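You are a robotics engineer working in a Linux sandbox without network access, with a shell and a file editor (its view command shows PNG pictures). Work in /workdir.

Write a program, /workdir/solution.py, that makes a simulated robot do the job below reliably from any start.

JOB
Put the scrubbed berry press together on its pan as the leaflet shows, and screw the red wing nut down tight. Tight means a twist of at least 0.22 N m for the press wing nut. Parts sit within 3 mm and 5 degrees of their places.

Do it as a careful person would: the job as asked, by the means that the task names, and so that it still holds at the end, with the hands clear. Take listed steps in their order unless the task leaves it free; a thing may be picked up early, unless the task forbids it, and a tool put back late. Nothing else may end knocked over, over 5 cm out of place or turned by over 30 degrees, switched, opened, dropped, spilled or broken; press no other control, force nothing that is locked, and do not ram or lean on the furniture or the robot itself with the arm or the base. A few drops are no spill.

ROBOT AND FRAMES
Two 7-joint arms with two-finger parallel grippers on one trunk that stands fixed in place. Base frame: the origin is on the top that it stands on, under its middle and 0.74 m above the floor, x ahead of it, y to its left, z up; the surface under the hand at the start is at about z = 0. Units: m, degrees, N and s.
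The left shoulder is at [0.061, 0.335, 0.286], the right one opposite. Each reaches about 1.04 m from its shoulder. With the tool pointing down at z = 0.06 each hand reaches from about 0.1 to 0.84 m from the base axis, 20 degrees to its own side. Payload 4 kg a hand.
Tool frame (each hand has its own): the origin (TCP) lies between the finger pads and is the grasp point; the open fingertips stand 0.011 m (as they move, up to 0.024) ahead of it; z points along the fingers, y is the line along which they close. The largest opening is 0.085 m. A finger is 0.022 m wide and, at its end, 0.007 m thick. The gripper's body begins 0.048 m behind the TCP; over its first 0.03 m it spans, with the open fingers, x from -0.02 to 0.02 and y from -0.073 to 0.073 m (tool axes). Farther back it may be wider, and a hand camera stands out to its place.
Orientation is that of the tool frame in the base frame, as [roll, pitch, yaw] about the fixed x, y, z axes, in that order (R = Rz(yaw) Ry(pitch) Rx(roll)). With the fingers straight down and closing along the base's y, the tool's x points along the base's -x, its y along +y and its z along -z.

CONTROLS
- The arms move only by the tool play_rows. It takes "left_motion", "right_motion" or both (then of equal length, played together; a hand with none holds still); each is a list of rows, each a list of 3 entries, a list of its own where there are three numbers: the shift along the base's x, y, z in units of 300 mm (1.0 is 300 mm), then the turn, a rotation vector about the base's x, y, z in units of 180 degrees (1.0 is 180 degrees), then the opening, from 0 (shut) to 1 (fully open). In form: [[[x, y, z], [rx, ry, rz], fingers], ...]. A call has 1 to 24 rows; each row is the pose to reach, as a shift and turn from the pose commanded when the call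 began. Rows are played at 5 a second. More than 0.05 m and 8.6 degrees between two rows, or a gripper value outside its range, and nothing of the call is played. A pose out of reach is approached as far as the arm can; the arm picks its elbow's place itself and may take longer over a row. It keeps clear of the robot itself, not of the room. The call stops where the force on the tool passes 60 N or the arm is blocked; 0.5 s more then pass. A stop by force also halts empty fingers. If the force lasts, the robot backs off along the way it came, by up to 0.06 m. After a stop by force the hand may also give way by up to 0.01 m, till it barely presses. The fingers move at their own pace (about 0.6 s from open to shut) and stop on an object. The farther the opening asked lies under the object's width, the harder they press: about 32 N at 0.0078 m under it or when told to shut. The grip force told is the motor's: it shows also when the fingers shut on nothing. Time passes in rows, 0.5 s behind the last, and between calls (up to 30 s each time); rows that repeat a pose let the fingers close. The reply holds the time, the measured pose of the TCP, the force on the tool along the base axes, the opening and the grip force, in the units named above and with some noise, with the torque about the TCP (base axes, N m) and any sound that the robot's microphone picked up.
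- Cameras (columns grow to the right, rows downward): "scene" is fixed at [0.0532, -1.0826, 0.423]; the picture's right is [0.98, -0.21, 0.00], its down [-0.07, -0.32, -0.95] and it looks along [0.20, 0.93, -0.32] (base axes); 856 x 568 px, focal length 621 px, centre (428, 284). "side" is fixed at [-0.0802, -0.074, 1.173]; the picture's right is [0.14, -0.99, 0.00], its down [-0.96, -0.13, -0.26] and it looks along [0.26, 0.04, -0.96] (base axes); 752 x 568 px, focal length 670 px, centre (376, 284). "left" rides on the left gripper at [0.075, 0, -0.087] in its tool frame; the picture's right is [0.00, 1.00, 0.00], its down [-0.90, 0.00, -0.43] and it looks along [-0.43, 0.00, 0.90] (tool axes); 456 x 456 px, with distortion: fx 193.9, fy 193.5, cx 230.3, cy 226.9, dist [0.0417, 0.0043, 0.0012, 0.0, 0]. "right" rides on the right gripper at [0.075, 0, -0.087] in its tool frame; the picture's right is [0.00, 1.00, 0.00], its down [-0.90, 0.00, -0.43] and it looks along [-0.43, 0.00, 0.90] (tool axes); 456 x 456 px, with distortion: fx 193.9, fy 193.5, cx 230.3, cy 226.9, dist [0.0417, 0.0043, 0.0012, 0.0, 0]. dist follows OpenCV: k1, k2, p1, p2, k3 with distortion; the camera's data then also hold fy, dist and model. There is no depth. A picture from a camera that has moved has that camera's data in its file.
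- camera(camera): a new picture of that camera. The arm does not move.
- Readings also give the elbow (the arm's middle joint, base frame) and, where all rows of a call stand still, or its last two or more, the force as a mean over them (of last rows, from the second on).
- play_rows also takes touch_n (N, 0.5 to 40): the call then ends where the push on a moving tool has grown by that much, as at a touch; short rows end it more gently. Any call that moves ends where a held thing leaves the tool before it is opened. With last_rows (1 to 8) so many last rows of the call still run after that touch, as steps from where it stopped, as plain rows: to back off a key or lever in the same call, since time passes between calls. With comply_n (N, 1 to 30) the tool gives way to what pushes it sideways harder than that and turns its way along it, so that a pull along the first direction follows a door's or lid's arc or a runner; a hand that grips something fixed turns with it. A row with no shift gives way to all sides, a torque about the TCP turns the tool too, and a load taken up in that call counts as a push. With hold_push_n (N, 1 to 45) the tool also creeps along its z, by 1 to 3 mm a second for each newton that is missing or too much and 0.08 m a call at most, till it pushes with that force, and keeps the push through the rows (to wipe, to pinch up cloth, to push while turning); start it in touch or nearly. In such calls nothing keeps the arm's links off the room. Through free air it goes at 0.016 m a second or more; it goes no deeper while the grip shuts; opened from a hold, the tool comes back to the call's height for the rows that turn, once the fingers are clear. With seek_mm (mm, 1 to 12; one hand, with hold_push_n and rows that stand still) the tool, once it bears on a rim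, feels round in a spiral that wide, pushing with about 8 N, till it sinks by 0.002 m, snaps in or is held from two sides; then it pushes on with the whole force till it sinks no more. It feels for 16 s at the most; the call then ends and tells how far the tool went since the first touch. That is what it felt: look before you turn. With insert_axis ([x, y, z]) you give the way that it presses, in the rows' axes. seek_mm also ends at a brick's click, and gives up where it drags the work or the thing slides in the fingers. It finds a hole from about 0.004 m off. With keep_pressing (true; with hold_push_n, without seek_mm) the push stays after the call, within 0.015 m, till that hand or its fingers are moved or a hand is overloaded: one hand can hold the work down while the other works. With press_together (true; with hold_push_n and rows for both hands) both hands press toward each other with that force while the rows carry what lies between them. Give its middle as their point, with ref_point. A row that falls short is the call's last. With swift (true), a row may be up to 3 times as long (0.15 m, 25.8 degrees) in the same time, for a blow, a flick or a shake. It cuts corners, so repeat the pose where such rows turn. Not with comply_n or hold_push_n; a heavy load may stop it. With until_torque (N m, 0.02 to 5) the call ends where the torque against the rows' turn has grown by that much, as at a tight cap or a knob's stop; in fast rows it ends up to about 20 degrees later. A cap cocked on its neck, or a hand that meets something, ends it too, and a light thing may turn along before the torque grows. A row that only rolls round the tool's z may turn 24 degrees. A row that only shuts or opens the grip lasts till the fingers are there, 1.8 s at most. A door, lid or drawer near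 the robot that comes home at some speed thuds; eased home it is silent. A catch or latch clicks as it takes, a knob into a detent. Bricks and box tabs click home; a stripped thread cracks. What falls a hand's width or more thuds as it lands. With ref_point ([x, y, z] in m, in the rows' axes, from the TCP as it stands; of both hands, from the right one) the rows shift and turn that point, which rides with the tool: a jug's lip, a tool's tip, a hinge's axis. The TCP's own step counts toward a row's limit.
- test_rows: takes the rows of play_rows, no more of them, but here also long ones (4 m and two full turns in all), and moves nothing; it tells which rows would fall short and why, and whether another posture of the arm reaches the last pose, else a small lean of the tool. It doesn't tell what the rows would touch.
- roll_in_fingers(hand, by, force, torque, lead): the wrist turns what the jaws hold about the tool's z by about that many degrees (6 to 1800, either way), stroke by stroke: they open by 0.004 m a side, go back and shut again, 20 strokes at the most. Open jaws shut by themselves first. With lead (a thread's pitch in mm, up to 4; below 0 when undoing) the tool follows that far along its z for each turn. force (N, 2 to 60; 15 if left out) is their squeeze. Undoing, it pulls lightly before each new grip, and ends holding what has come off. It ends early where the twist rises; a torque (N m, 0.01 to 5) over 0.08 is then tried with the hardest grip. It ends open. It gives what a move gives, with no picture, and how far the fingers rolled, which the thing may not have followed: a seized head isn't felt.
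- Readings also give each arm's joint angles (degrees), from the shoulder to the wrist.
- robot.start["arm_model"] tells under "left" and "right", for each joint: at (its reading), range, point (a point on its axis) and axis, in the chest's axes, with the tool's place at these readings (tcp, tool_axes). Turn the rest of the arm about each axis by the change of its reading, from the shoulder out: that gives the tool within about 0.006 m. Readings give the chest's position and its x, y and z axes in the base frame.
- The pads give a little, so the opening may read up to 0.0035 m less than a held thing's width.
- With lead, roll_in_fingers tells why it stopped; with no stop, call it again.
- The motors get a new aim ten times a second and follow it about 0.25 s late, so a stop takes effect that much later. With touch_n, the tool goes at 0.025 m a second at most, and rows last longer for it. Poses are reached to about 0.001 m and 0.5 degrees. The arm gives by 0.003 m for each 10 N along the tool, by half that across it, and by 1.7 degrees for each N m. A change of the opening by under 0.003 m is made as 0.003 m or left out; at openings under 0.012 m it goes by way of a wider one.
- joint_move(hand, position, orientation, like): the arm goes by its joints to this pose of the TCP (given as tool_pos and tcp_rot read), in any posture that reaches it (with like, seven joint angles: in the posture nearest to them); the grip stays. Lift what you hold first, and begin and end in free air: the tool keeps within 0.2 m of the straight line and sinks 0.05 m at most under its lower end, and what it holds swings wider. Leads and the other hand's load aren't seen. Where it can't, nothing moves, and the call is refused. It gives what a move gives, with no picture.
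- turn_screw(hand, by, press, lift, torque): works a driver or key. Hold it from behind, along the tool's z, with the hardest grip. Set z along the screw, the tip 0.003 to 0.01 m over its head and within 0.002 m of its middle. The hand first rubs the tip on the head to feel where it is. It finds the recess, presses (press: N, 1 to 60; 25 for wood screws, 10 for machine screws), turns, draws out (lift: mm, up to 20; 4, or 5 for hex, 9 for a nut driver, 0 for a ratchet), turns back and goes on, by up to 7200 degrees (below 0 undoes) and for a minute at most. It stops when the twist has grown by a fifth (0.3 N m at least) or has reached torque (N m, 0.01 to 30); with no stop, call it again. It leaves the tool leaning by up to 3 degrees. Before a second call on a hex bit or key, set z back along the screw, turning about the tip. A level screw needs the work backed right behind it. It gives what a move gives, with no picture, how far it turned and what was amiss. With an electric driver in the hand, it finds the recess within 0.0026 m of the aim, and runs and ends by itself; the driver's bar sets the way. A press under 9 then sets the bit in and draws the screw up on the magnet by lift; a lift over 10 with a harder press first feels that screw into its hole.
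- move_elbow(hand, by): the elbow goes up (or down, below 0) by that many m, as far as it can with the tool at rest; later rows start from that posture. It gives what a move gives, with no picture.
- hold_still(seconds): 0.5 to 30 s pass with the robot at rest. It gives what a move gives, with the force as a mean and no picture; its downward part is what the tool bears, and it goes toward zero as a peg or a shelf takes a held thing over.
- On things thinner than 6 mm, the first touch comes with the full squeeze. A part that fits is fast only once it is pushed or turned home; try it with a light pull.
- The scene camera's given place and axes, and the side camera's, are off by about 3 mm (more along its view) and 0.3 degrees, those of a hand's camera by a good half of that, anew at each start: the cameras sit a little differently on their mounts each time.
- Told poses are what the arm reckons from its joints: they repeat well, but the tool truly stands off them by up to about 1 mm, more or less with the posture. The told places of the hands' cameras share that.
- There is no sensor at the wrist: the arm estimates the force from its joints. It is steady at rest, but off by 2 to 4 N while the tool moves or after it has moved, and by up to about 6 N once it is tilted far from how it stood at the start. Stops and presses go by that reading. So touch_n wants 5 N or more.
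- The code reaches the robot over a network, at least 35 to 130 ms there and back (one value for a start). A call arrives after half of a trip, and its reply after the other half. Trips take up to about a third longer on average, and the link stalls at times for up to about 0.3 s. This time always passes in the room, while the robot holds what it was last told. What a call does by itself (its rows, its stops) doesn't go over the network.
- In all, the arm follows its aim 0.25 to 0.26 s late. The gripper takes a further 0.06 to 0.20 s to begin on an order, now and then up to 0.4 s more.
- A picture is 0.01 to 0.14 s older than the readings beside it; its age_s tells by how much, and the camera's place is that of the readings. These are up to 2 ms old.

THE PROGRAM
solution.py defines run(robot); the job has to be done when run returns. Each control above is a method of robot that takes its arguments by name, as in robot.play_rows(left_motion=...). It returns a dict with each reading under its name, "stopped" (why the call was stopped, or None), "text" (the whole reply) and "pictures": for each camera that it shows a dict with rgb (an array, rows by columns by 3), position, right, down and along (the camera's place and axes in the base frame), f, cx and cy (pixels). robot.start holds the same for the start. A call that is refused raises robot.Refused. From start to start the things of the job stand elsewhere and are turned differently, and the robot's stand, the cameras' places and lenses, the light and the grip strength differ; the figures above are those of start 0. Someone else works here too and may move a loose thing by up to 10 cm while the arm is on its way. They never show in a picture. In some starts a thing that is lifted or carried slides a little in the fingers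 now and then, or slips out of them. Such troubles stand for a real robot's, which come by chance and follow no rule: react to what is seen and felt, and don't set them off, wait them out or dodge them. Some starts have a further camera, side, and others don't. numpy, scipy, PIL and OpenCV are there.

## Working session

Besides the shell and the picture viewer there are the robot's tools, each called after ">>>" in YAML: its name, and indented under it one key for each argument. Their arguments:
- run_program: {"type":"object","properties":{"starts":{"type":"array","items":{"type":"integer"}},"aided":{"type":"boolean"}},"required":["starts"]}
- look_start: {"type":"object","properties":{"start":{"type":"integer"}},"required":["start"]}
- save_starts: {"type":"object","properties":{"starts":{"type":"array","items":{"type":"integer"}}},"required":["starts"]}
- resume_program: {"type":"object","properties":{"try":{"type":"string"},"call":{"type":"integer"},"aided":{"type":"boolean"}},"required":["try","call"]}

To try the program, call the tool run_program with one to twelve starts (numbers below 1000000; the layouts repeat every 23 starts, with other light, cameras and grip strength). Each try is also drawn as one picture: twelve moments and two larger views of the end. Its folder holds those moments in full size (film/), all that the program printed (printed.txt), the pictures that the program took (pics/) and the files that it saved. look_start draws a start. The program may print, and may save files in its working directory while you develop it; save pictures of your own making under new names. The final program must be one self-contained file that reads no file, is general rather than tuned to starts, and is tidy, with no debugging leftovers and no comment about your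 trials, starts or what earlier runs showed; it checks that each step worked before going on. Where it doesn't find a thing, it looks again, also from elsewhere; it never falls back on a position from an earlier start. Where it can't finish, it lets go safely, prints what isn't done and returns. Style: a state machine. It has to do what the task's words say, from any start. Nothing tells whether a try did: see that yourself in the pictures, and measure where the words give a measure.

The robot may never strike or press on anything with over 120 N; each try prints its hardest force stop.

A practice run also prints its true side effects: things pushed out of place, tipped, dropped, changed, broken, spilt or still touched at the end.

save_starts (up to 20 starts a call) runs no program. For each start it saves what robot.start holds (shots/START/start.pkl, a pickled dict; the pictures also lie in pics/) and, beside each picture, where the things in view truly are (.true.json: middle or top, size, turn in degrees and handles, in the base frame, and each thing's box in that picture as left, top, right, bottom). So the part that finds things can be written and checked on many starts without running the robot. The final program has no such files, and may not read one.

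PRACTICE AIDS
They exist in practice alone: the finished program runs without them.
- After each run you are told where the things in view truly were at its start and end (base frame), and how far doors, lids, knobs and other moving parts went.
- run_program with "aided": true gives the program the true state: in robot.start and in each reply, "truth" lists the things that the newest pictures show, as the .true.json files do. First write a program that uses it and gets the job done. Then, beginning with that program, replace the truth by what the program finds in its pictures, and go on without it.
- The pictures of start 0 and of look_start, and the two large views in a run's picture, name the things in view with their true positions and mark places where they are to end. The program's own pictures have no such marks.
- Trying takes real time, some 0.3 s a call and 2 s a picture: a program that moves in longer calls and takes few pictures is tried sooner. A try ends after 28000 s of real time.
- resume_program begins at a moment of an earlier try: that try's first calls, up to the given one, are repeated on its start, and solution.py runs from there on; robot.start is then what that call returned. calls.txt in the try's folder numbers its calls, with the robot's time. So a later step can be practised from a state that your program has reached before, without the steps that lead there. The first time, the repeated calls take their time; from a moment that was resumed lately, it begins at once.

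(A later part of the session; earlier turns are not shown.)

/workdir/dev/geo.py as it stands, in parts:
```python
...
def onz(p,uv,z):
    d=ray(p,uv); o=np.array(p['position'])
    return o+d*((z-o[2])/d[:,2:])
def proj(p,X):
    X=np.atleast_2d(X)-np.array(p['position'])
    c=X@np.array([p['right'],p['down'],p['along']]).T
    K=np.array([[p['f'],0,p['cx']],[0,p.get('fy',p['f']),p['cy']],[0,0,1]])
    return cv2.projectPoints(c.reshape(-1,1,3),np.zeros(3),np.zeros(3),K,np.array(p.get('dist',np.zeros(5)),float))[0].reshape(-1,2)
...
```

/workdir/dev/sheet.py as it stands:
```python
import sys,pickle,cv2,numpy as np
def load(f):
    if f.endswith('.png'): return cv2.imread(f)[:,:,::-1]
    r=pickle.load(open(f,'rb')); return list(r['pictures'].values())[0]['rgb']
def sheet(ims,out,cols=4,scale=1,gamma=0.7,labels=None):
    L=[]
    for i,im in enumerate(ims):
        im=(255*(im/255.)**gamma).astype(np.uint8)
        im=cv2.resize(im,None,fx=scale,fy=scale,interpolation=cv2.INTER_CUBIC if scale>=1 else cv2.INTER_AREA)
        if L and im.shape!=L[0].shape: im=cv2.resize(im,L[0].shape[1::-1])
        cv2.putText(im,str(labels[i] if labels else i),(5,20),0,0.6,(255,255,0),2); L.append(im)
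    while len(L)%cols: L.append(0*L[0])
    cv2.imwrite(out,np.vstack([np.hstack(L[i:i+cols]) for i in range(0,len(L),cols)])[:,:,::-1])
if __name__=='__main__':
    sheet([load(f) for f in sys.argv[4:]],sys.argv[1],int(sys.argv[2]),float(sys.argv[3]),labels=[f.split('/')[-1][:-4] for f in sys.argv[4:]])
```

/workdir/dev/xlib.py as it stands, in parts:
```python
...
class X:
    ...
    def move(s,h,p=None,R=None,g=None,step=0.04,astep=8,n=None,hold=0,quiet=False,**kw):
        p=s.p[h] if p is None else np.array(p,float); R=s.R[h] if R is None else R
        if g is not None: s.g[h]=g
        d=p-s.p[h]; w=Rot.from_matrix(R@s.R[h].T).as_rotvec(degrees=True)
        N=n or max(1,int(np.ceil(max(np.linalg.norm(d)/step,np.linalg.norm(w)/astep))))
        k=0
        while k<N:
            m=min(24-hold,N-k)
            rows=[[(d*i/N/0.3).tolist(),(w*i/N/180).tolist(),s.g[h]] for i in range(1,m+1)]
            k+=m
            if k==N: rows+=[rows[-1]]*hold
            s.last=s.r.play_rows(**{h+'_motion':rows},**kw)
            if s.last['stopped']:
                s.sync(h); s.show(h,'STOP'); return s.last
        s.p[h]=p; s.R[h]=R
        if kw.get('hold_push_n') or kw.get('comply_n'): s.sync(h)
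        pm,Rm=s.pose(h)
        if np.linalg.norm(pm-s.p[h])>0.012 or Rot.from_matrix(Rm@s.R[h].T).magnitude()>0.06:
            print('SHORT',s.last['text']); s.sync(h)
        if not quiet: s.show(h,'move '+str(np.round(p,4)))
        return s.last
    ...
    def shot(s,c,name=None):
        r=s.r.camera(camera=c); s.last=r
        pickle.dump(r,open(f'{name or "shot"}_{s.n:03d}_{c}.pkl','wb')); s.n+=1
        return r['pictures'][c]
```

```bash
cd /workdir; grep -v '^$' runs/007_start0/printed.txt | cut -c1-700 | grep -v '^left_\|^right_\|^chest' | sed 's/\[[^]]*\] None$//'; cd dev; python3 sheet.py ../v/a.png 4 1 ../runs/007_start0/{grip*left,own*}.pkl
```

```text
move [ 0.42 -0.42  0.33] t 3.0 [0.4201, -0.4203, 0.3299] [179.9, -0.1, 90.0] F [0.1, 1.6, 2.1] T [-0.04, -0.18, 0.12] w 0.0851 0.0 
move [ 0.42 -0.42  0.33] t 6.0 [0.4206, -0.4199, 0.3299] [-179.8, -0.1, 0.9] F [-1.2, -0.3, 1.5] T [0.17, -0.42, 0.07] w 0.0851 0.1 
SHORT time_s: 9.3
left hand out of reach, approached as far as the arm can: row 13 (row 13: joint 6, 7 at its end (1 is at the shoulder); short by 0.007 m and 9.0 degrees)
left joints allow a turn about the tool's z of: [0.0, -360.0]
SHORT time_s: 10.1
left hand out of reach, approached as far as the arm can: row 1 (row 1: joint 6, 7 at its end (1 is at the shoulder); short by 0.003 m and 7.0 degrees)
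left joints allow a turn about the tool's z of: [0.0, -360.0]
move [ 0.4  -0.22  0.3 ] t 15.4 [0.4001, -0.2195, 0.2993] [1.2, -79.8, 88.4] F [-4.1, -2.6, 0.1] T [-0.18, 0.49, 0.38] w 0.0851 0.1 
move [ 0.4  -0.35  0.3 ] t 16.6 [0.3995, -0.3499, 0.3] [179.8, 0.2, 0.2] F [-0.6, 0.7, 1.9] T [0.03, -0.26, 0.07] w 0.0851 0.0 
move [ 0.4  -0.35  0.3 ] t 18.9 [0.3997, -0.3503, 0.3001] [179.9, 0.2, 0.2] F [-0.6, 0.6, 1.8] T [0.06, -0.26, 0.07] w 0.0 25.4 
move [ 0.4  -0.35  0.3 ] t 22.2 [0.4, -0.3503, 0.3004] [179.8, -0.2, 89.8] F [-1.4, -3.6, 0.7] T [0.46, -0.23, 0.24] w 0.0 26.2 
move [ 0.4  -0.35  0.3 ] t 24.2 [0.4002, -0.3502, 0.3003] [179.9, -0.2, 89.8] F [-1.3, -3.6, 0.7] T [0.45, -0.21, 0.24] w 0.0429 0.0 
move [ 0.4  -0.35  0.3 ] t 26.3 [0.4001, -0.3502, 0.3003] [179.9, -0.2, 89.8] F [-1.3, -3.5, 0.8] T [0.45, -0.2, 0.25] w 0.0851 0.0 
SHORT time_s: 32.3
right hand out of reach, approached as far as the arm can: row 1 (row 1: joint 4 at its end (1 is at the shoulder); short by 0.033 m and 0.0 degrees)
right joints allow a turn about the tool's z of: [180.0, -260.0]
move [ 0.23  -0.389  0.049] t 32.3 [0.2342, -0.3897, 0.1246] [-180.0, -0.1, -0.1] F [-1.3, -1.1, 2.1] T [0.07, -0.34, 0.03] w 0.0851 0.0 
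SHORT time_s: 33.3
right hand out of reach, approached as far as the arm can: row 1 (row 1: joint 4 at its end (1 is at the shoulder); short by 0.031 m and 0.0 degrees)
right joints allow a turn about the tool's z of: [180.0, -250.0]
move [ 0.23  -0.389  0.029] t 33.3 [0.2343, -0.3897, 0.1232] [179.9, -0.1, -0.1] F [-0.3, 0.4, 1.9] T [0.02, -0.13, 0.06] w 0.0851 0.1 
move [ 0.2343 -0.3897  0.1232] t 35.4 [0.2342, -0.3897, 0.1231] [179.9, -0.1, -0.1] F [-0.3, 0.3, 1.8] T [0.01, -0.12, 0.07] w 0.0 23.4 
move [ 0.23  -0.389  0.15 ] t 37.0 [0.2306, -0.3887, 0.1498] [179.9, -0.1, -0.1] F [-0.6, -0.9, 0.6] T [0.19, -0.19, 0.05] w 0.0 24.0 
move [ 0.4   -0.215  0.38 ] t 41.5 [0.3997, -0.2141, 0.3796] [179.9, -0.1, -0.1] F [-0.6, -1.9, 0.4] T [0.07, -0.29, -0.03] w 0.0 23.7 
move [ 0.4  -0.21  0.42] t 42.8 [0.4001, -0.2101, 0.4203] [-179.9, 0.2, -0.1] F [-0.6, 0.4, 2.7] T [-0.25, -0.18, 0.15] w 0.0 24.4 
SHORT time_s: 48.6
right hand out of reach, approached as far as the arm can: row 5 (row 5: joint 4 at its end (1 is at the shoulder); short by 0.018 m and 0.0 degrees)
right joints allow a turn about the tool's z of: [170.0, -250.0]
SHORT time_s: 49.5
right hand out of reach, approached as far as the arm can: row 1 (row 1: joint 4 at its end (1 is at the shoulder); short by 0.028 m and 0.0 degrees)
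right joints allow a turn about the tool's z of: [170.0, -250.0]
move [ 0.192 -0.564  0.058] t 57.0 [0.1926, -0.5638, 0.0577] [179.8, 0.0, -29.9] F [-0.1, -0.8, 2.5] T [0.15, -0.07, -0.08] w 0.0851 0.0 
move [ 0.192 -0.564  0.038] t 58.5 [0.1924, -0.5643, 0.0378] [179.8, -0.1, -29.9] F [-1.5, -1.6, 1.1] T [0.14, -0.38, 0.08] w 0.0851 0.1 
move [ 0.192 -0.564  0.038] t 60.8 [0.1923, -0.564, 0.0377] [179.7, -0.1, -29.9] F [-1.7, -0.7, 1.1] T [0.09, -0.37, 0.09] w 0.0493 31.1 
move [ 0.192 -0.564  0.15 ] t 61.9 [0.1925, -0.5639, 0.1507] [179.7, 0.0, -29.9] F [-1.9, 0.2, -1.3] T [-0.05, -0.36, 0.06] w 0.0493 31.8 
move [ 0.4   -0.215  0.38 ] t 67.0 [0.4008, -0.2151, 0.3801] [179.8, -0.1, 0.3] F [-1.2, -2.6, 1.2] T [0.41, -0.25, 0.16] w 0.0493 31.6 
move [ 0.4  -0.21  0.42] t 68.3 [0.4006, -0.2101, 0.4202] [179.8, -0.1, 0.3] F [-0.7, -0.1, -0.1] T [-0.08, -0.13, 0.13] w 0.0493 32.0 
move [ 0.349 -0.556  0.044] t 84.4 [0.3498, -0.5565, 0.0438] [179.8, -0.1, 0.2] F [-1.1, -0.6, 1.9] T [0.16, -0.2, 0.26] w 0.0851 0.0 
move [ 0.349 -0.556  0.024] t 85.8 [0.3494, -0.5567, 0.0244] [179.8, 0.0, 0.2] F [-1.0, -1.1, 1.6] T [0.22, -0.18, 0.14] w 0.0851 0.0 
move [ 0.349 -0.556  0.024] t 87.6 [0.3495, -0.5565, 0.0242] [179.8, -0.1, 0.2] F [-1.1, -1.0, 1.8] T [0.15, -0.19, 0.17] w 0.0541 31.6 
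move [ 0.349 -0.556  0.15 ] t 89.1 [0.3496, -0.5565, 0.1503] [179.8, 0.0, 0.2] F [0.8, 0.5, 0.3] T [-0.16, -0.04, 0.02] w 0.0541 31.4 
move [ 0.4   -0.215  0.38 ] t 93.8 [0.4006, -0.2155, 0.3799] [179.9, -0.1, 0.2] F [-1.0, -2.7, 1.3] T [0.46, -0.35, 0.16] w 0.0541 31.9 
move [ 0.4  -0.21  0.42] t 95.1 [0.4005, -0.2105, 0.4202] [179.8, -0.1, 0.2] F [-1.1, 0.0, 0.2] T [0.13, -0.25, 0.07] w 0.0541 31.8 
SHORT time_s: 112.0
right hand out of reach, approached as far as the arm can: row 2 (row 2: joint 4 at its end (1 is at the shoulder); short by 0.029 m and 0.0 degrees)
right joints allow a turn about the tool's z of: [210.0, -230.0]
SHORT time_s: 113.0
right hand out of reach, approached as far as the arm can: row 1 (row 1: joint 4 at its end (1 is at the shoulder); short by 0.037 m and 0.0 degrees)
right joints allow a turn about the tool's z of: [210.0, -230.0]
move [ 0.143 -0.203  0.043] t 113.0 [0.1919, -0.2314, 0.1437] [179.9, 0.2, 70.1] F [-1.7, -2.1, -0.1] T [0.39, -0.35, 0.17] w 0.0851 0.0 
SHORT time_s: 113.8
right hand out of reach, approached as far as the arm can: row 1 (row 1: joint 4 at its end (1 is at the shoulder); short by 0.032 m and 0.0 degrees)
right joints allow a turn about the tool's z of: [210.0, -230.0]
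move [ 0.143 -0.203  0.023] t 113.8 [0.1912, -0.2293, 0.1421] [179.9, 0.2, 70.2] F [-0.4, -2.2, 1.4] T [0.25, -0.15, 0.15] w 0.0851 0.0 
move [ 0.1912 -0.2293  0.1421] t 115.7 [0.1912, -0.2295, 0.142] [180.0, 0.2, 70.1] F [-1.0, -2.5, 1.0] T [0.26, -0.03, 0.05] w 0.0 24.6 
SHORT time_s: 116.7
right hand out of reach, approached as far as the arm can: row 1 (row 1: joint 4 at its end (1 is at the shoulder); short by 0.01 m and 0.0 degrees)
right joints allow a turn about the tool's z of: [200.0, -220.0]
move [ 0.143 -0.203  0.15 ] t 116.7 [0.1766, -0.2205, 0.1461] [-179.7, 0.3, 70.1] F [-1.0, -1.7, 1.3] T [0.18, -0.28, 0.04] w 0.0 25.2 
move [ 0.4   -0.215  0.38 ] t 123.2 [0.3995, -0.2141, 0.3805] [179.9, 0.3, 0.0] F [-0.5, -1.8, 1.7] T [0.04, -0.28, 0.23] w 0.0 25.7 
move [ 0.4  -0.21  0.42] t 124.5 [0.4002, -0.2096, 0.4202] [-180.0, 0.3, 0.1] F [0.6, 0.4, 1.5] T [-0.03, 0.01, 0.01] w 0.0 24.6 
SHORT time_s: 131.1
right hand out of reach, approached as far as the arm can: row 2 (row 2: joint 4 at its end (1 is at the shoulder); short by 0.037 m and 0.0 degrees)
right joints allow a turn about the tool's z of: [210.0, -230.0]
SHORT time_s: 131.8
right hand out of reach, approached as far as the arm can: row 1 (row 1: joint 4 at its end (1 is at the shoulder); short by 0.031 m and 0.0 degrees)
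right joints allow a turn about the tool's z of: [300.0, -230.0]
SHORT time_s: 134.8
right hand out of reach, approached as far as the arm can: row 1 (row 1: joint 4 at its end (1 is at the shoulder); short by 0.011 m and 0.0 degrees)
right joints allow a turn about the tool's z of: [200.0, -240.0]
move [ 0.116 -0.115  0.06 ] t 143.9 [0.1159, -0.1145, 0.0601] [-179.6, 0.1, 69.9] F [-0.4, -0.5, 0.8] T [0.13, -0.09, 0.13] w 0.0851 0.1 
move [ 0.116 -0.115  0.04 ] t 145.7 [0.1164, -0.1131, 0.0411] [-179.7, 0.5, 70.0] F [-0.3, 1.1, 1.6] T [-0.21, -0.24, 0.08] w 0.0851 0.0 
move [ 0.116 -0.115  0.04 ] t 147.8 [0.1162, -0.1129, 0.041] [-179.8, 0.5, 70.1] F [-0.3, 1.1, 1.8] T [-0.19, -0.22, 0.09] w 0.0243 31.4 
move [ 0.116 -0.115  0.15 ] t 148.9 [0.1156, -0.1149, 0.1509] [-179.8, 0.0, 70.1] F [0.3, -0.2, 0.2] T [-0.15, 0.0, 0.14] w 0.0243 31.7 
move [ 0.4   -0.215  0.38 ] t 156.7 [0.3992, -0.2143, 0.3796] [-179.7, 0.1, 0.2] F [-0.9, -1.8, 0.7] T [0.35, -0.27, 0.05] w 0.0243 31.6 
move [ 0.4  -0.21  0.42] t 158.1 [0.3998, -0.2096, 0.42] [-179.7, 0.1, 0.2] F [-0.7, -0.8, 0.6] T [0.09, -0.09, 0.1] w 0.0243 31.9 
{'stopped': None, 'text': 'right hand would fall short: row 3 (row 3: joint 4 at its end (1 is at the shoulder); short by 0.362 m and 57.0 degrees; no clear posture reaches the last pose from here)', 'right hand would fall short': 'row 3 (row 3: joint 4 at its end (1 is at the shoulder); short by 0.362 m and 57.0 degrees; no clear posture reaches the last pose from here)', 'truth': [{'name': 'outlet strainer', 'centre': [0.116, -0.115, 0.018], 'size': [0.029, 0.029, 0.036], 'yaw': -9.0, 'tilt': 0, 'foot_top_z': [0.0, 0.036]}, {'name': 'drain plate', 'centre': [0.23, -0.389, 0.01], 'size': [0.09, 0.09, 0.02], 'yaw': -20.0, 'tilt': 0, 'foot_top_z': [0.0, 0.02]}, {'name': 'wooden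 press plate', 
{'stopped': None, 'text': 'every row is in reach', 'every row is in reach': '', 'truth': [{'name': 'outlet strainer', 'centre': [0.116, -0.115, 0.018], 'size': [0.029, 0.029, 0.036], 'yaw': -9.0, 'tilt': 0, 'foot_top_z': [0.0, 0.036]}, {'name': 'drain plate', 'centre': [0.23, -0.389, 0.01], 'size': [0.09, 0.09, 0.02], 'yaw': -20.0, 'tilt': 0, 'foot_top_z': [0.0, 0.02]}, {'name': 'wooden press plate', 'centre': [0.192, -0.564, 0.015], 'size': [0.09, 0.09, 0.03], 'yaw': 39.0, 'tilt': 0, 'foot_top_z': [0.0, 0.03]}, {'name': 'spacer block', 'centre': [0.468, -0.235, 0.011], 'size': [0.054, 0.054, 0.022], 'yaw': -9.0, 'tilt': 0, 'foot_top_z': [0.0, 0.022]}, {'name': 'spacer block', 'centre': [0.4
```

View /workdir/v/a.png

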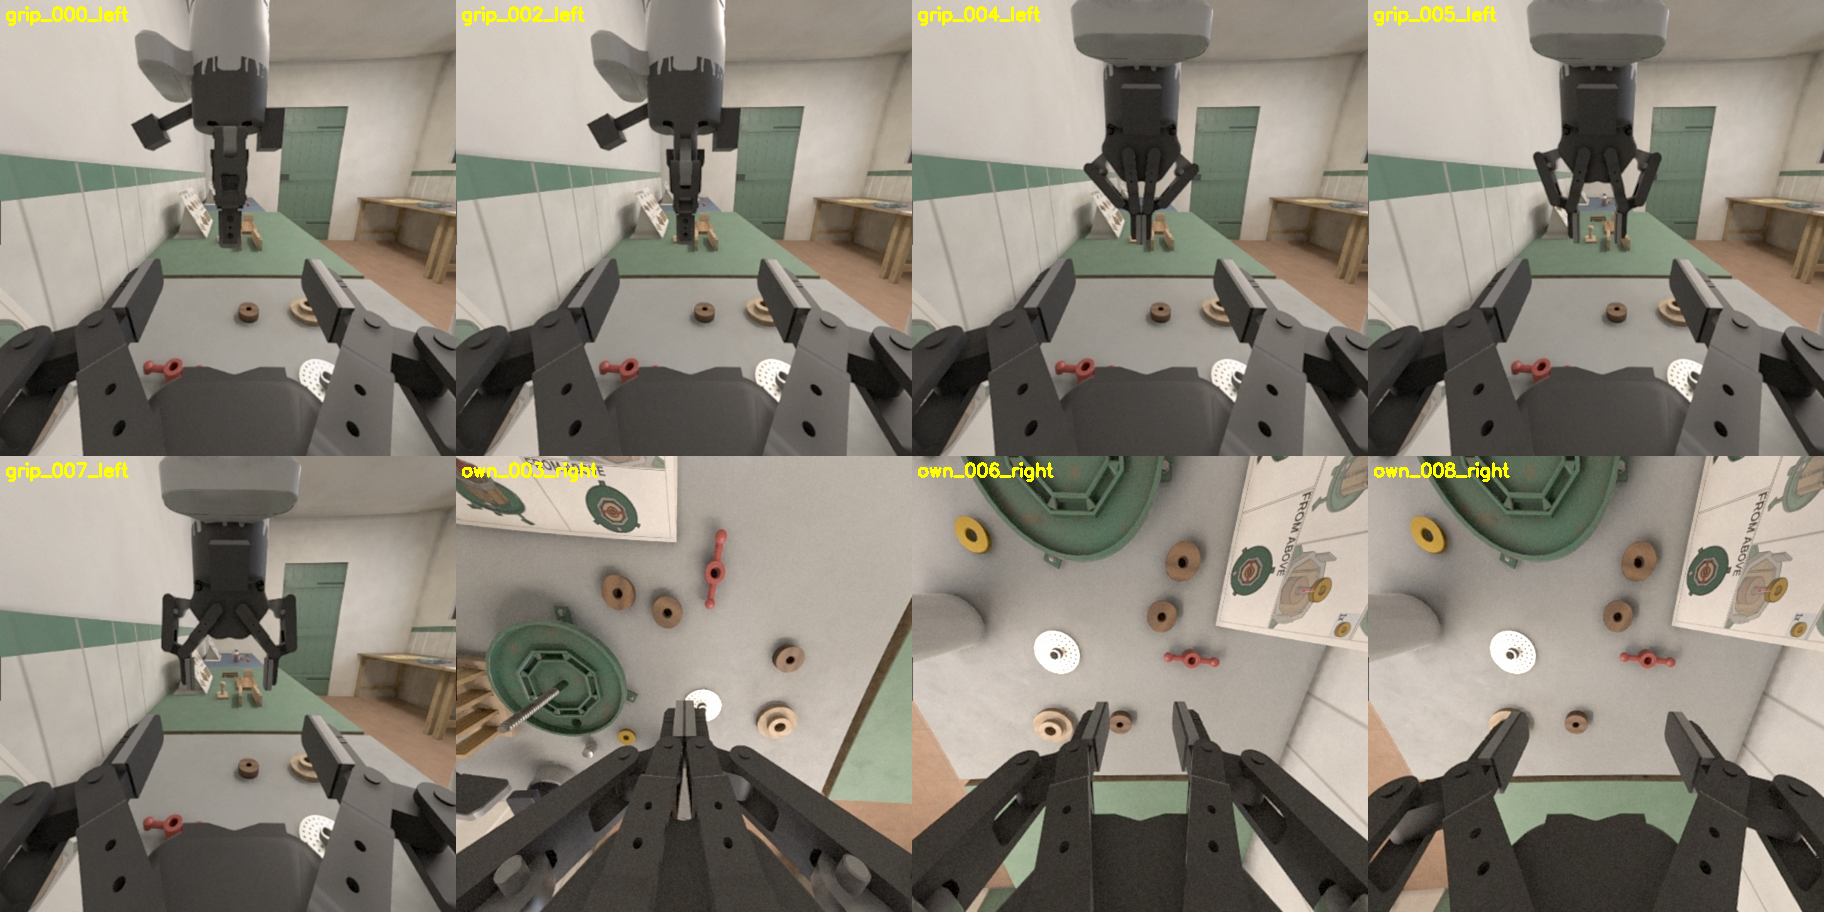

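```bash
cd /workdir/dev && cat >> geo.py <<'E'
def plane(p,o,u,v,ur,vr,res,grid=0.01):
    a,b=np.meshgrid(np.arange(ur[0],ur[1]-1e-9,res)+res/2,np.arange(vr[1],vr[0]+1e-9,-res)-res/2)
    X=np.array(o)+a[...,None]*np.array(u)+b[...,None]*np.array(v)
    uv=proj(p,X.reshape(-1,3)).reshape(*a.shape,2).astype(np.float32)
    im=cv2.remap(p['rgb'],uv[...,0],uv[...,1],cv2.INTER_CUBIC)
    if grid:
        for i in np.arange(np.ceil(ur[0]/grid),ur[1]/grid):
            for j in np.arange(np.ceil(vr[0]/grid),vr[1]/grid):
                cv2.circle(im,(int((i*grid-ur[0])/res),int((vr[1]-j*grid)/res)),2 if (i==0 or j==0) else 1,(0,255,255) if (i%5 and j%5) else (255,0,255),-1)
    return im
E
cat > /tmp/a.py <<'E'
import sys; sys.path.insert(0,'/workdir/dev')
from geo import *
from sheet import sheet
import glob
D='../runs/007_start0/'
ims=[]
for n in ('grip_000','grip_002','grip_004','grip_007'):
    r=pickle.load(open(D+n+'_left.pkl','rb'))
    ims.append(plane(r['pictures']['left'],r['right_tool_pos'],[-1,0,0],[0,0,1],(-0.11,0.09),(-0.035,0.22),0.00045))
sheet(ims,'../v/a.png',4,gamma=0.55)
ims=[]
for n in ('press','spacer','strainer'):
  for f in sorted(glob.glob(D+n+'*left.pkl')):
    r=pickle.load(open(f,'rb'))
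    ims.append(plane(r['pictures']['left'],r['right_tool_pos'],[-1,0,0],[0,0,1],(-0.06,0.06),(-0.07,0.02),0.0002))
sheet(ims[::2]+ims[1::2],'../v/b.png',3,gamma=0.55)
E
python3 /tmp/a.py
```

```text
Traceback (most recent call last):
  File "/tmp/a.py", line 9, in <module>
    ims.append(plane(r['pictures']['left'],r['right_tool_pos'],[-1,0,0],[0,0,1],(-0.11,0.09),(-0.035,0.22),0.00045))
                                           ~^^^^^^^^^^^^^^^^^^
KeyError: 'right_tool_pos'
```

View /workdir/v/a.png

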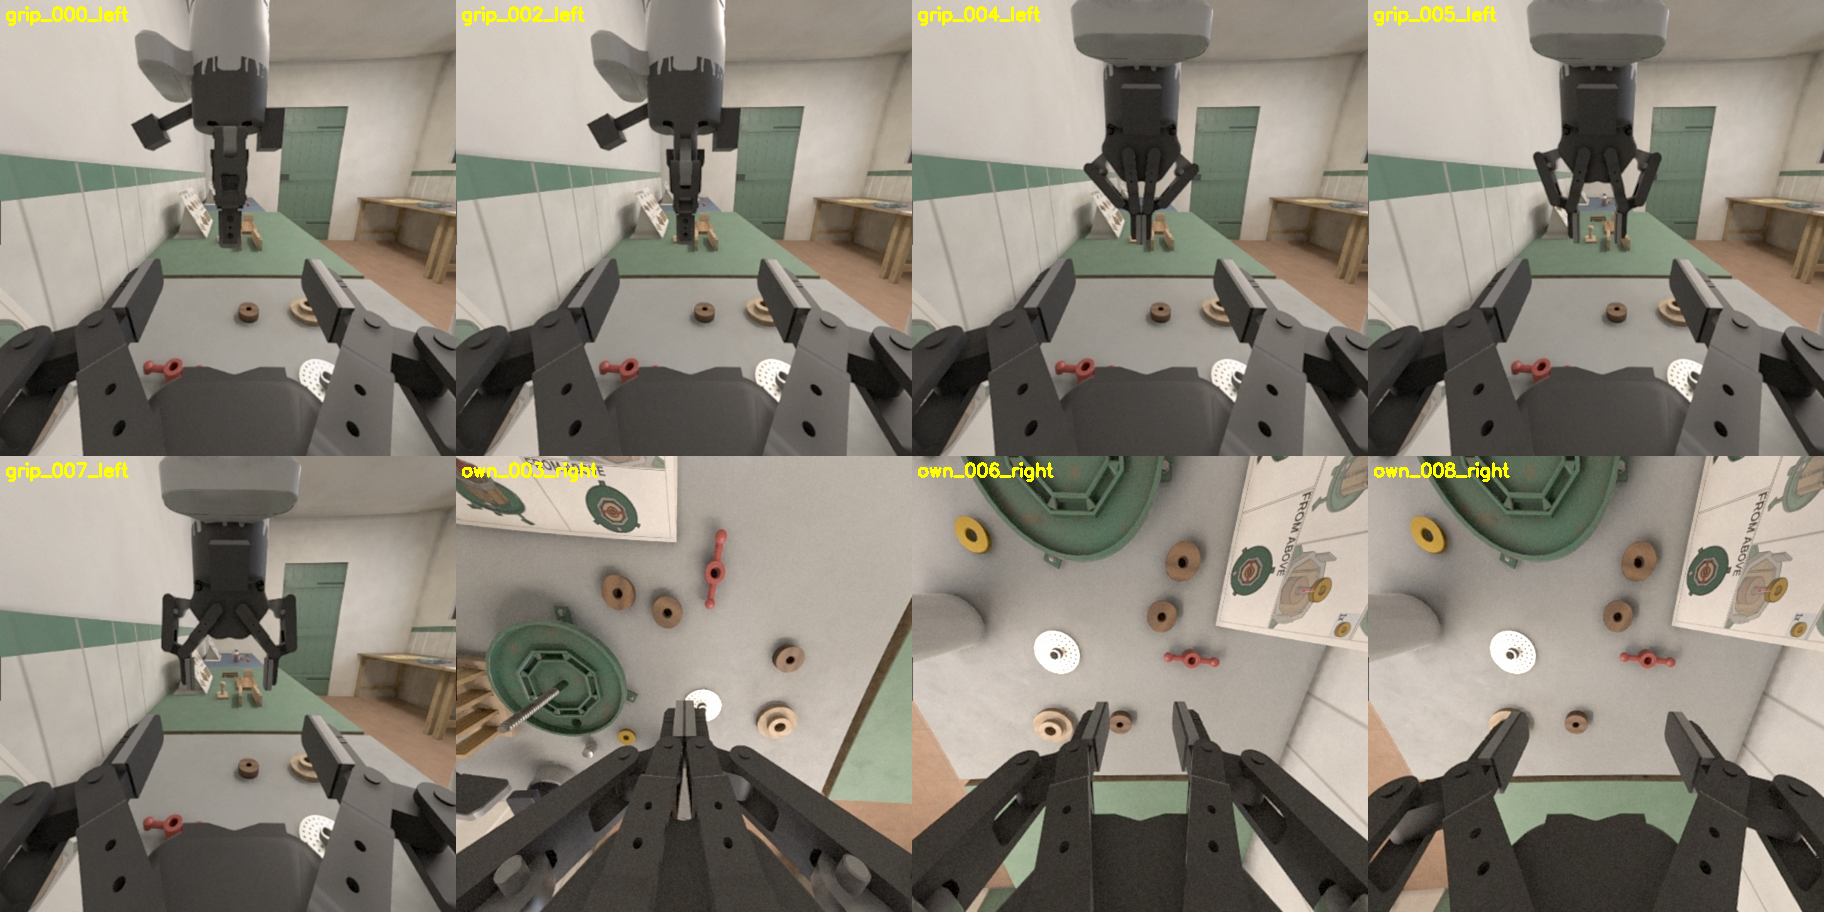

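View /workdir/v/b.png

```text
The path /workdir/v/b.png does not exist. Please provide a valid path.
```

```bash
cd /workdir/dev && cat > /tmp/a.py <<'E'
import sys; sys.path.insert(0,'/workdir/dev')
from geo import *
from sheet import sheet
import glob
D='../runs/007_start0/'
ims=[]
for n in ('grip_000','grip_002','grip_004','grip_007'):
    r=pickle.load(open(D+n+'_left.pkl','rb'))
    ims.append(plane(r['pictures']['left'],[0.4,-0.35,0.3],[-1,0,0],[0,0,1],(-0.11,0.09),(-0.035,0.22),0.00045))
print(r.keys(), r['text'])
sheet(ims,'../v/a.png',4,gamma=0.55)
ims=[]
for n in ('press','spacer','strainer'):
  for f,o in zip(sorted(glob.glob(D+n+'*left.pkl')),([.4,-.215,.38],[.4,-.21,.42])):
    r=pickle.load(open(f,'rb'))
    ims.append(plane(r['pictures']['left'],o,[-1,0,0],[0,0,1],(-0.06,0.06),(-0.06,0.01),0.0002))
sheet(ims[::2]+ims[1::2],'../v/b.png',3,gamma=0.55)
E
python3 /tmp/a.py
```

```text
dict_keys(['stopped', 'text', 'taken', 'truth', 'pictures']) taken
```

View /workdir/v/a.png

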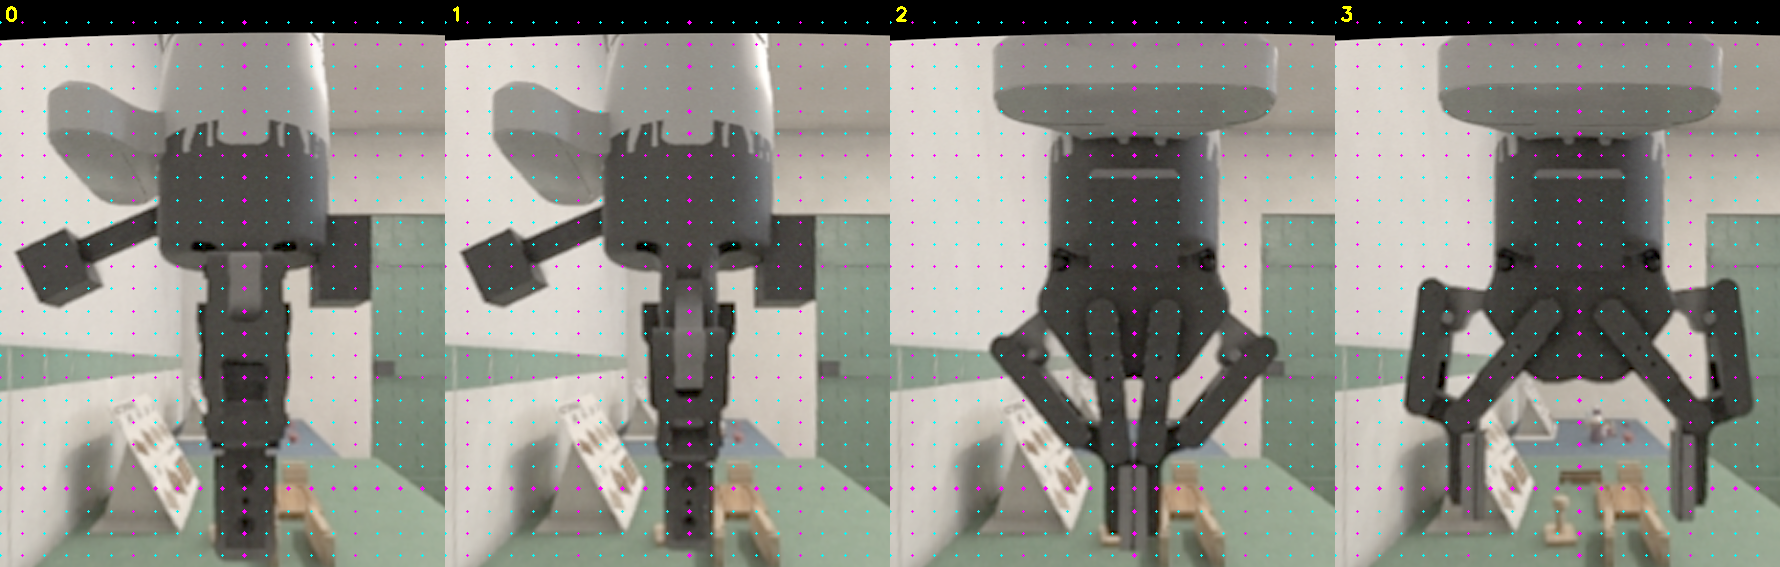

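View /workdir/v/b.png

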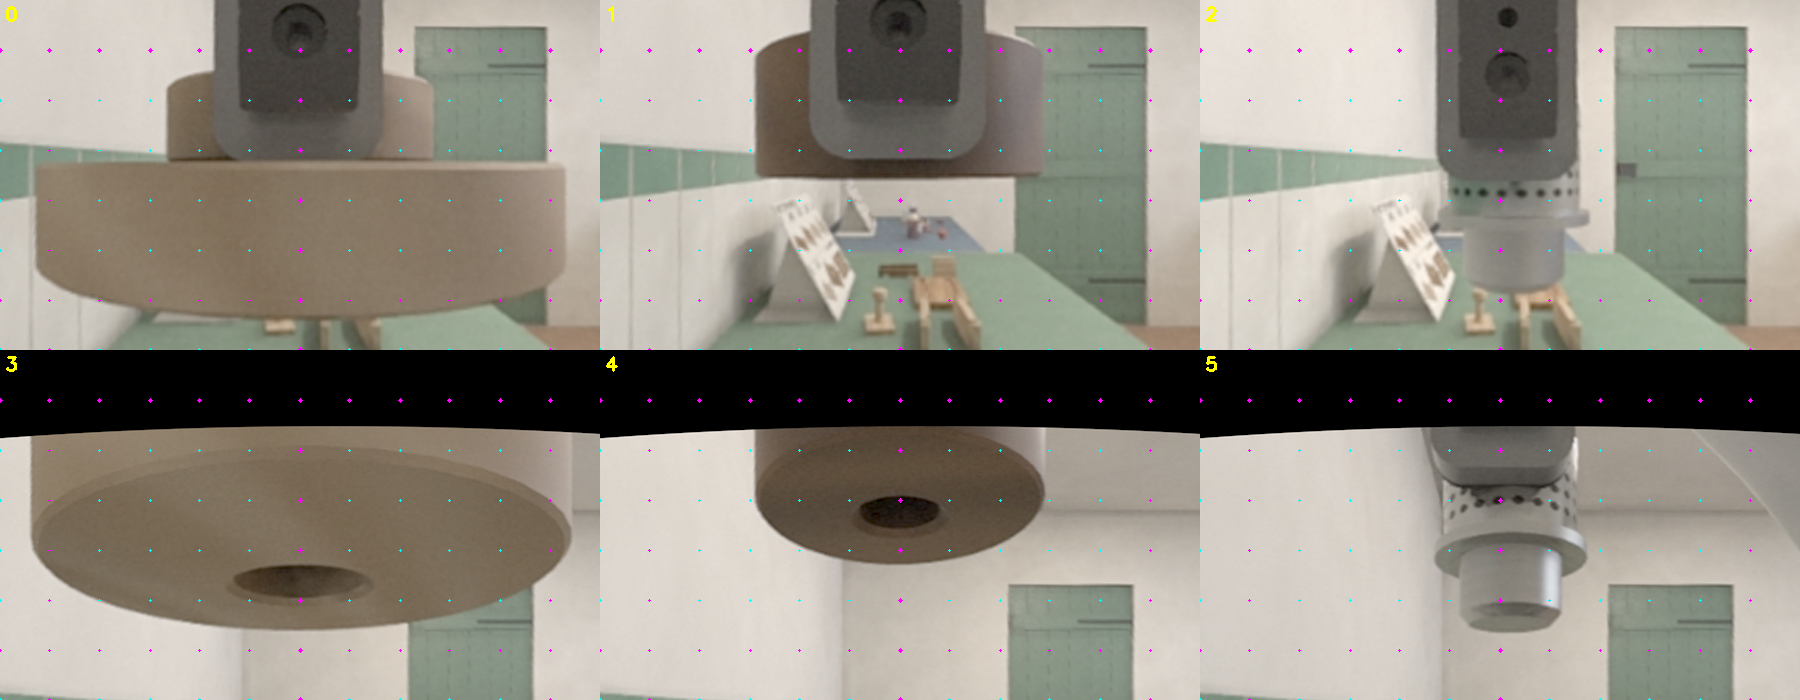

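```bash
cd /workdir
cd dev && cat > /tmp/a.py <<'E'
import numpy as np,pickle,re,sys
from scipy.spatial.transform import Rotation as Rot
d=pickle.load(open('../shots/0/start.pkl','rb'))
m=d['arm_model']['right']; ch=np.array(d['chest position'])
at=np.radians(m['at']);pt=np.array(m['point'])+ch;ax=np.array(m['axis']);ax/=np.linalg.norm(ax,axis=1)[:,None]
tcp=np.array(m['tcp'])+ch;T=np.array(m['tool_axes']).T
def fk(q):
    R=np.eye(3);t=np.zeros(3);P=[];A=[]
    for i in range(7):
        P.append(R@pt[i]+t);A.append(R@ax[i])
        Ri=Rot.from_rotvec(ax[i]*(q[i]-at[i])).as_matrix()
        t=t+R@(pt[i]-Ri@pt[i]);R=R@Ri
    p=R@tcp+t;P=np.array(P);A=np.array(A)
    return p,R@T,np.vstack([np.cross(A,p-P).T,A.T])
np.set_printoptions(precision=1,suppress=True,linewidth=200)
L=[]
for l in open('../runs/005_start0/printed.txt').read().split('\n')[1:]:
    g=re.findall(r'\[[^]]*,[^]]*\]',l)
    if len(g)==5: L.append([np.array(eval(x)) for x in g])
for a,b in zip(L,L[1:]):
    q=np.radians(a[4]);p0,R0,_=fk(q);p1,R1,_=fk(np.radians(b[4]))
    w=Rot.from_matrix(R1@R0.T).as_rotvec()
    for s in np.linspace(0,1,30):
        for k in range(2):
            p,R,J=fk(q)
            e=np.r_[p0+s*(p1-p0)-p,Rot.from_matrix(Rot.from_rotvec(w*s).as_matrix()@R0@R.T).as_rotvec()]
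            q=q+np.linalg.pinv(J)@e
    print((p1-b[0])*1000,b[4],np.degrees(q)-b[4])
E
python3 /tmp/a.py
```

```text
[ 0.1 -0.   0.2] [ 12.2  15.9 -24.5  79.6   6.5  85.8 -35.6] [-0.9  0.1 -1.2 -0.   0.4  0.  -0.4]
[0.2 0.4 0.1] [ 18.8  12.5 -18.1  99.2  34.2  44.1 -55.3] [-0.4  0.  -0.5 -0.   0.2  0.1 -0.2]
[ 0.2 -0.3  0.6] [ 41.3  40.9  -8.5  90.8  57.1  36.6 -90.5] [ 0.6 -0.1  1.   0.  -0.8 -0.5  0.5]
[-0.4 -0.  -0.3] [ 34.4  33.5  -4.1 106.2  65.5  24.7 -94.6] [ 0.6 -0.   0.9  0.  -0.6 -0.4  0.5]
[ 0.2 -0.1  0.2] [  27.8   28.1    4.   117.2   79.1   12.2 -100.2] [ 0.7 -0.   1.   0.  -0.6 -0.4  0.4]
[-0.1 -0.6  0.3] [   5.5   25.4   -4.6  123.1  114.3    7.8 -121.3] [ 0.9 -0.1  1.2  0.   1.5 -0.5 -1.7]
[ 0.2 -0.2  0.6] [  -8.1   35.7  -24.5  131.2  136.8   27.4 -141.9] [-0.7  0.2 -1.  -0.  -0.8  0.5  1. ]
[0.3 0.1 0.5] [  11.7   37.1  -21.4  124.5  115.5   30.  -135.9] [ 0.2 -0.1  0.3  0.   0.1 -0.2 -0.2]
[-0.2  0.1  0.1] [  25.8   40.9  -20.8  113.1   94.8   34.3 -124.5] [-0.6  0.2 -0.9 -0.   0.2  0.5  0.1]
[0.1 0.2 0.1] [  34.8   47.4  -23.6   97.4   80.4   42.7 -113.4] [-0.4  0.1 -0.6 -0.   0.3  0.4 -0.1]
[-0.2 -0.  -0.1] [  39.3   51.5  -20.   102.    89.6   40.9 -127.8] [-0.3  0.1 -0.5 -0.   0.2  0.4 -0. ]
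[ 0.1 -0.5  0.5] [  29.8   46.8  -18.8  118.   109.3   37.3 -143.5] [ 0.6 -0.2  0.9  0.   0.1 -0.6 -0.3]
[-0.4 -0.1 -0.3] [  15.    44.8  -19.9  129.9  130.8   38.2 -154.4] [-0.3  0.1 -0.4 -0.  -0.2  0.2  0.3]
[-0.3  0.4 -0. ] [  -9.8   46.7  -28.6  137.2  145.9   43.1 -150.1] [ 5.5 -2.1  7.7  0.2  5.5 -3.1 -7.6]
[ 0.2 -0.2  0.4] [-31.6   5.2 -45.2 119.4  26.4  24.6 -33.4] [12.3 -1.2 13.4  0.3 -4.3 -0.7  3.9]
[-0.3 -0.1 -0.1] [ -7.2  14.8 -56.8 110.1  14.   62.5 -55.5] [-0.1  0.  -0.1 -0.   0.1  0.  -0.1]
[-0.1 -0.   0.3] [ -8.8   4.1 -60.5 118.    4.3  60.1 -53.9] [-0.8  0.1 -0.9 -0.   0.2  0.  -0.2]
[ 0.  -0.1  0.4] [ -5.8  23.8 -53.3 100.1  20.6  66.7 -53.7] [ 0.8 -0.5  1.4  0.  -0.7 -0.2  0.8]
[0.2 0.1 0.1] [  0.7  32.8 -45.7 110.8  30.7  49.4 -62.8] [-0.  0. -0. -0.  0.  0. -0.]
[-0.3  0.2 -0.1] [ -5.8  23.7 -53.3 100.3  20.6  66.5 -53.7] [-0.  0. -0. -0.  0.  0. -0.]
[ 0.3 -0.6  0.3] [-19.2  29.4 -83.8 109.9  31.5  69.9  14.1] [-0.   0.3 -0.4 -0.   0.3  0.2 -0.4]
[0.2 0.3 0.4] [-40.   30.  -95.4 116.2  32.1  70.1  21.5] [-0.1 -0.4  0.3 -0.  -0.4 -0.3  0.5]
[-0.1 -0.3  0.6] [ -0.3  33.  -74.9 101.4  33.6  72.5   6.4] [-0.1  0.1 -0.2 -0.   0.1  0.1 -0.2]
[ 0.  -0.  -0.1] [  6.5  41.1 -64.4 112.   45.   57.1  -3. ] [ 0. -0.  0.  0. -0. -0.  0.]
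[ 0.3 -0.2  0.4] [ -0.5  32.7 -74.7 101.6  33.4  72.1   6.8] [-0.1  0.2 -0.4 -0.   0.3  0.2 -0.3]
[-0.1  0.3  0.2] [ -15.7   50.6 -104.2  110.1   48.6   87.4   81.4] [ 0.1  0.3 -0.2  0.   0.2  0.3 -0.2]
[ 0.4 -0.5  0.3] [ -15.5   55.5 -100.5  100.    54.1   92.7   91.1] [-0.1 -0.4  0.4 -0.  -0.3 -0.4  0.3]
[0.  0.2 0.1] [ -13.9   45.6 -108.8  118.1   43.1   82.5   71.1] [-0. -0.  0. -0. -0. -0.  0.]
[-0.2 -0.   0.3] [ -6.   51.8 -92.8 130.1  57.6  68.1  61.2] [ 0.  0. -0.  0.  0.  0. -0.]
[ 0.2 -0.2  0.2] [ -13.9   45.1 -108.5  117.9   42.7   82.4   71.6] [ 0.2  0.3 -0.2  0.   0.2  0.3 -0.3]
```

```bash
cd /workdir; cd dev && python3 - <<'E'
s=open('xlib.py').read()
s=s.replace("r=s.r.camera(camera=c); s.last=r","r=s.r.camera(camera=c)")
s=s.replace("print('SHORT',s.last['text'])","print('SHORT',[l for l in s.last['text'].split('\\n') if 'reach' in l])")
open('xlib.py','w').write(s)
from geo import *
for st in (21,):
  P=pickle.load(open(f'../shots/{st}/start.pkl','rb'))['pictures']
  for c,p in P.items():
    im=p['rgb'].astype(float)
    for name,m,z in (('red',(im[...,0]>2.2*im[...,1])&(im[...,0]>60),0.022),('green',(im[...,1]>1.3*im[...,0])&(im[...,1]>30),0.06)):
        n,lab,stt,cen=cv2.connectedComponentsWithStats(m.astype(np.uint8))
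        if n<2: continue
        k=1+np.argmax(stt[1:,4]); v,u=np.nonzero(lab==k); X=onz(p,np.c_[u,v],z)[:,:2]
        w,V=np.linalg.eigh(np.cov(X.T))
        print(c,name,len(u),X.mean(0),np.degrees(np.arctan2(V[1,1],V[0,1])))
d=pickle.load(open(f'../shots/{st}/start.pkl','rb'));print(d['left_joint angles'],d['right_joint angles'])
E
```

```text
scene red 601 [ 0.56328968 -0.21940676] 91.70997232924128
scene green 1404 [-0.3929034   2.53969434] 110.18333234526375
right red 28 [ 0.55487578 -0.21275111] -145.92729967832804
right green 10046 [0.31076156 0.04444336] 116.22921095715284
left red 64 [ 0.55645732 -0.21233348] 124.24417454466487
left green 1152 [ 0.32961967 -0.04923484] -164.27720145037893
side red 277 [ 0.56075896 -0.21459568] 96.15005562560279
side green 5197 [0.32523501 0.03646154] 106.71112446144967
[49.9, -8.5, 22.0, 92.5, 3.3, 95.5, 152.1] [25.6, 23.2, -13.5, 64.4, 5.2, 92.8, 142.1]
```

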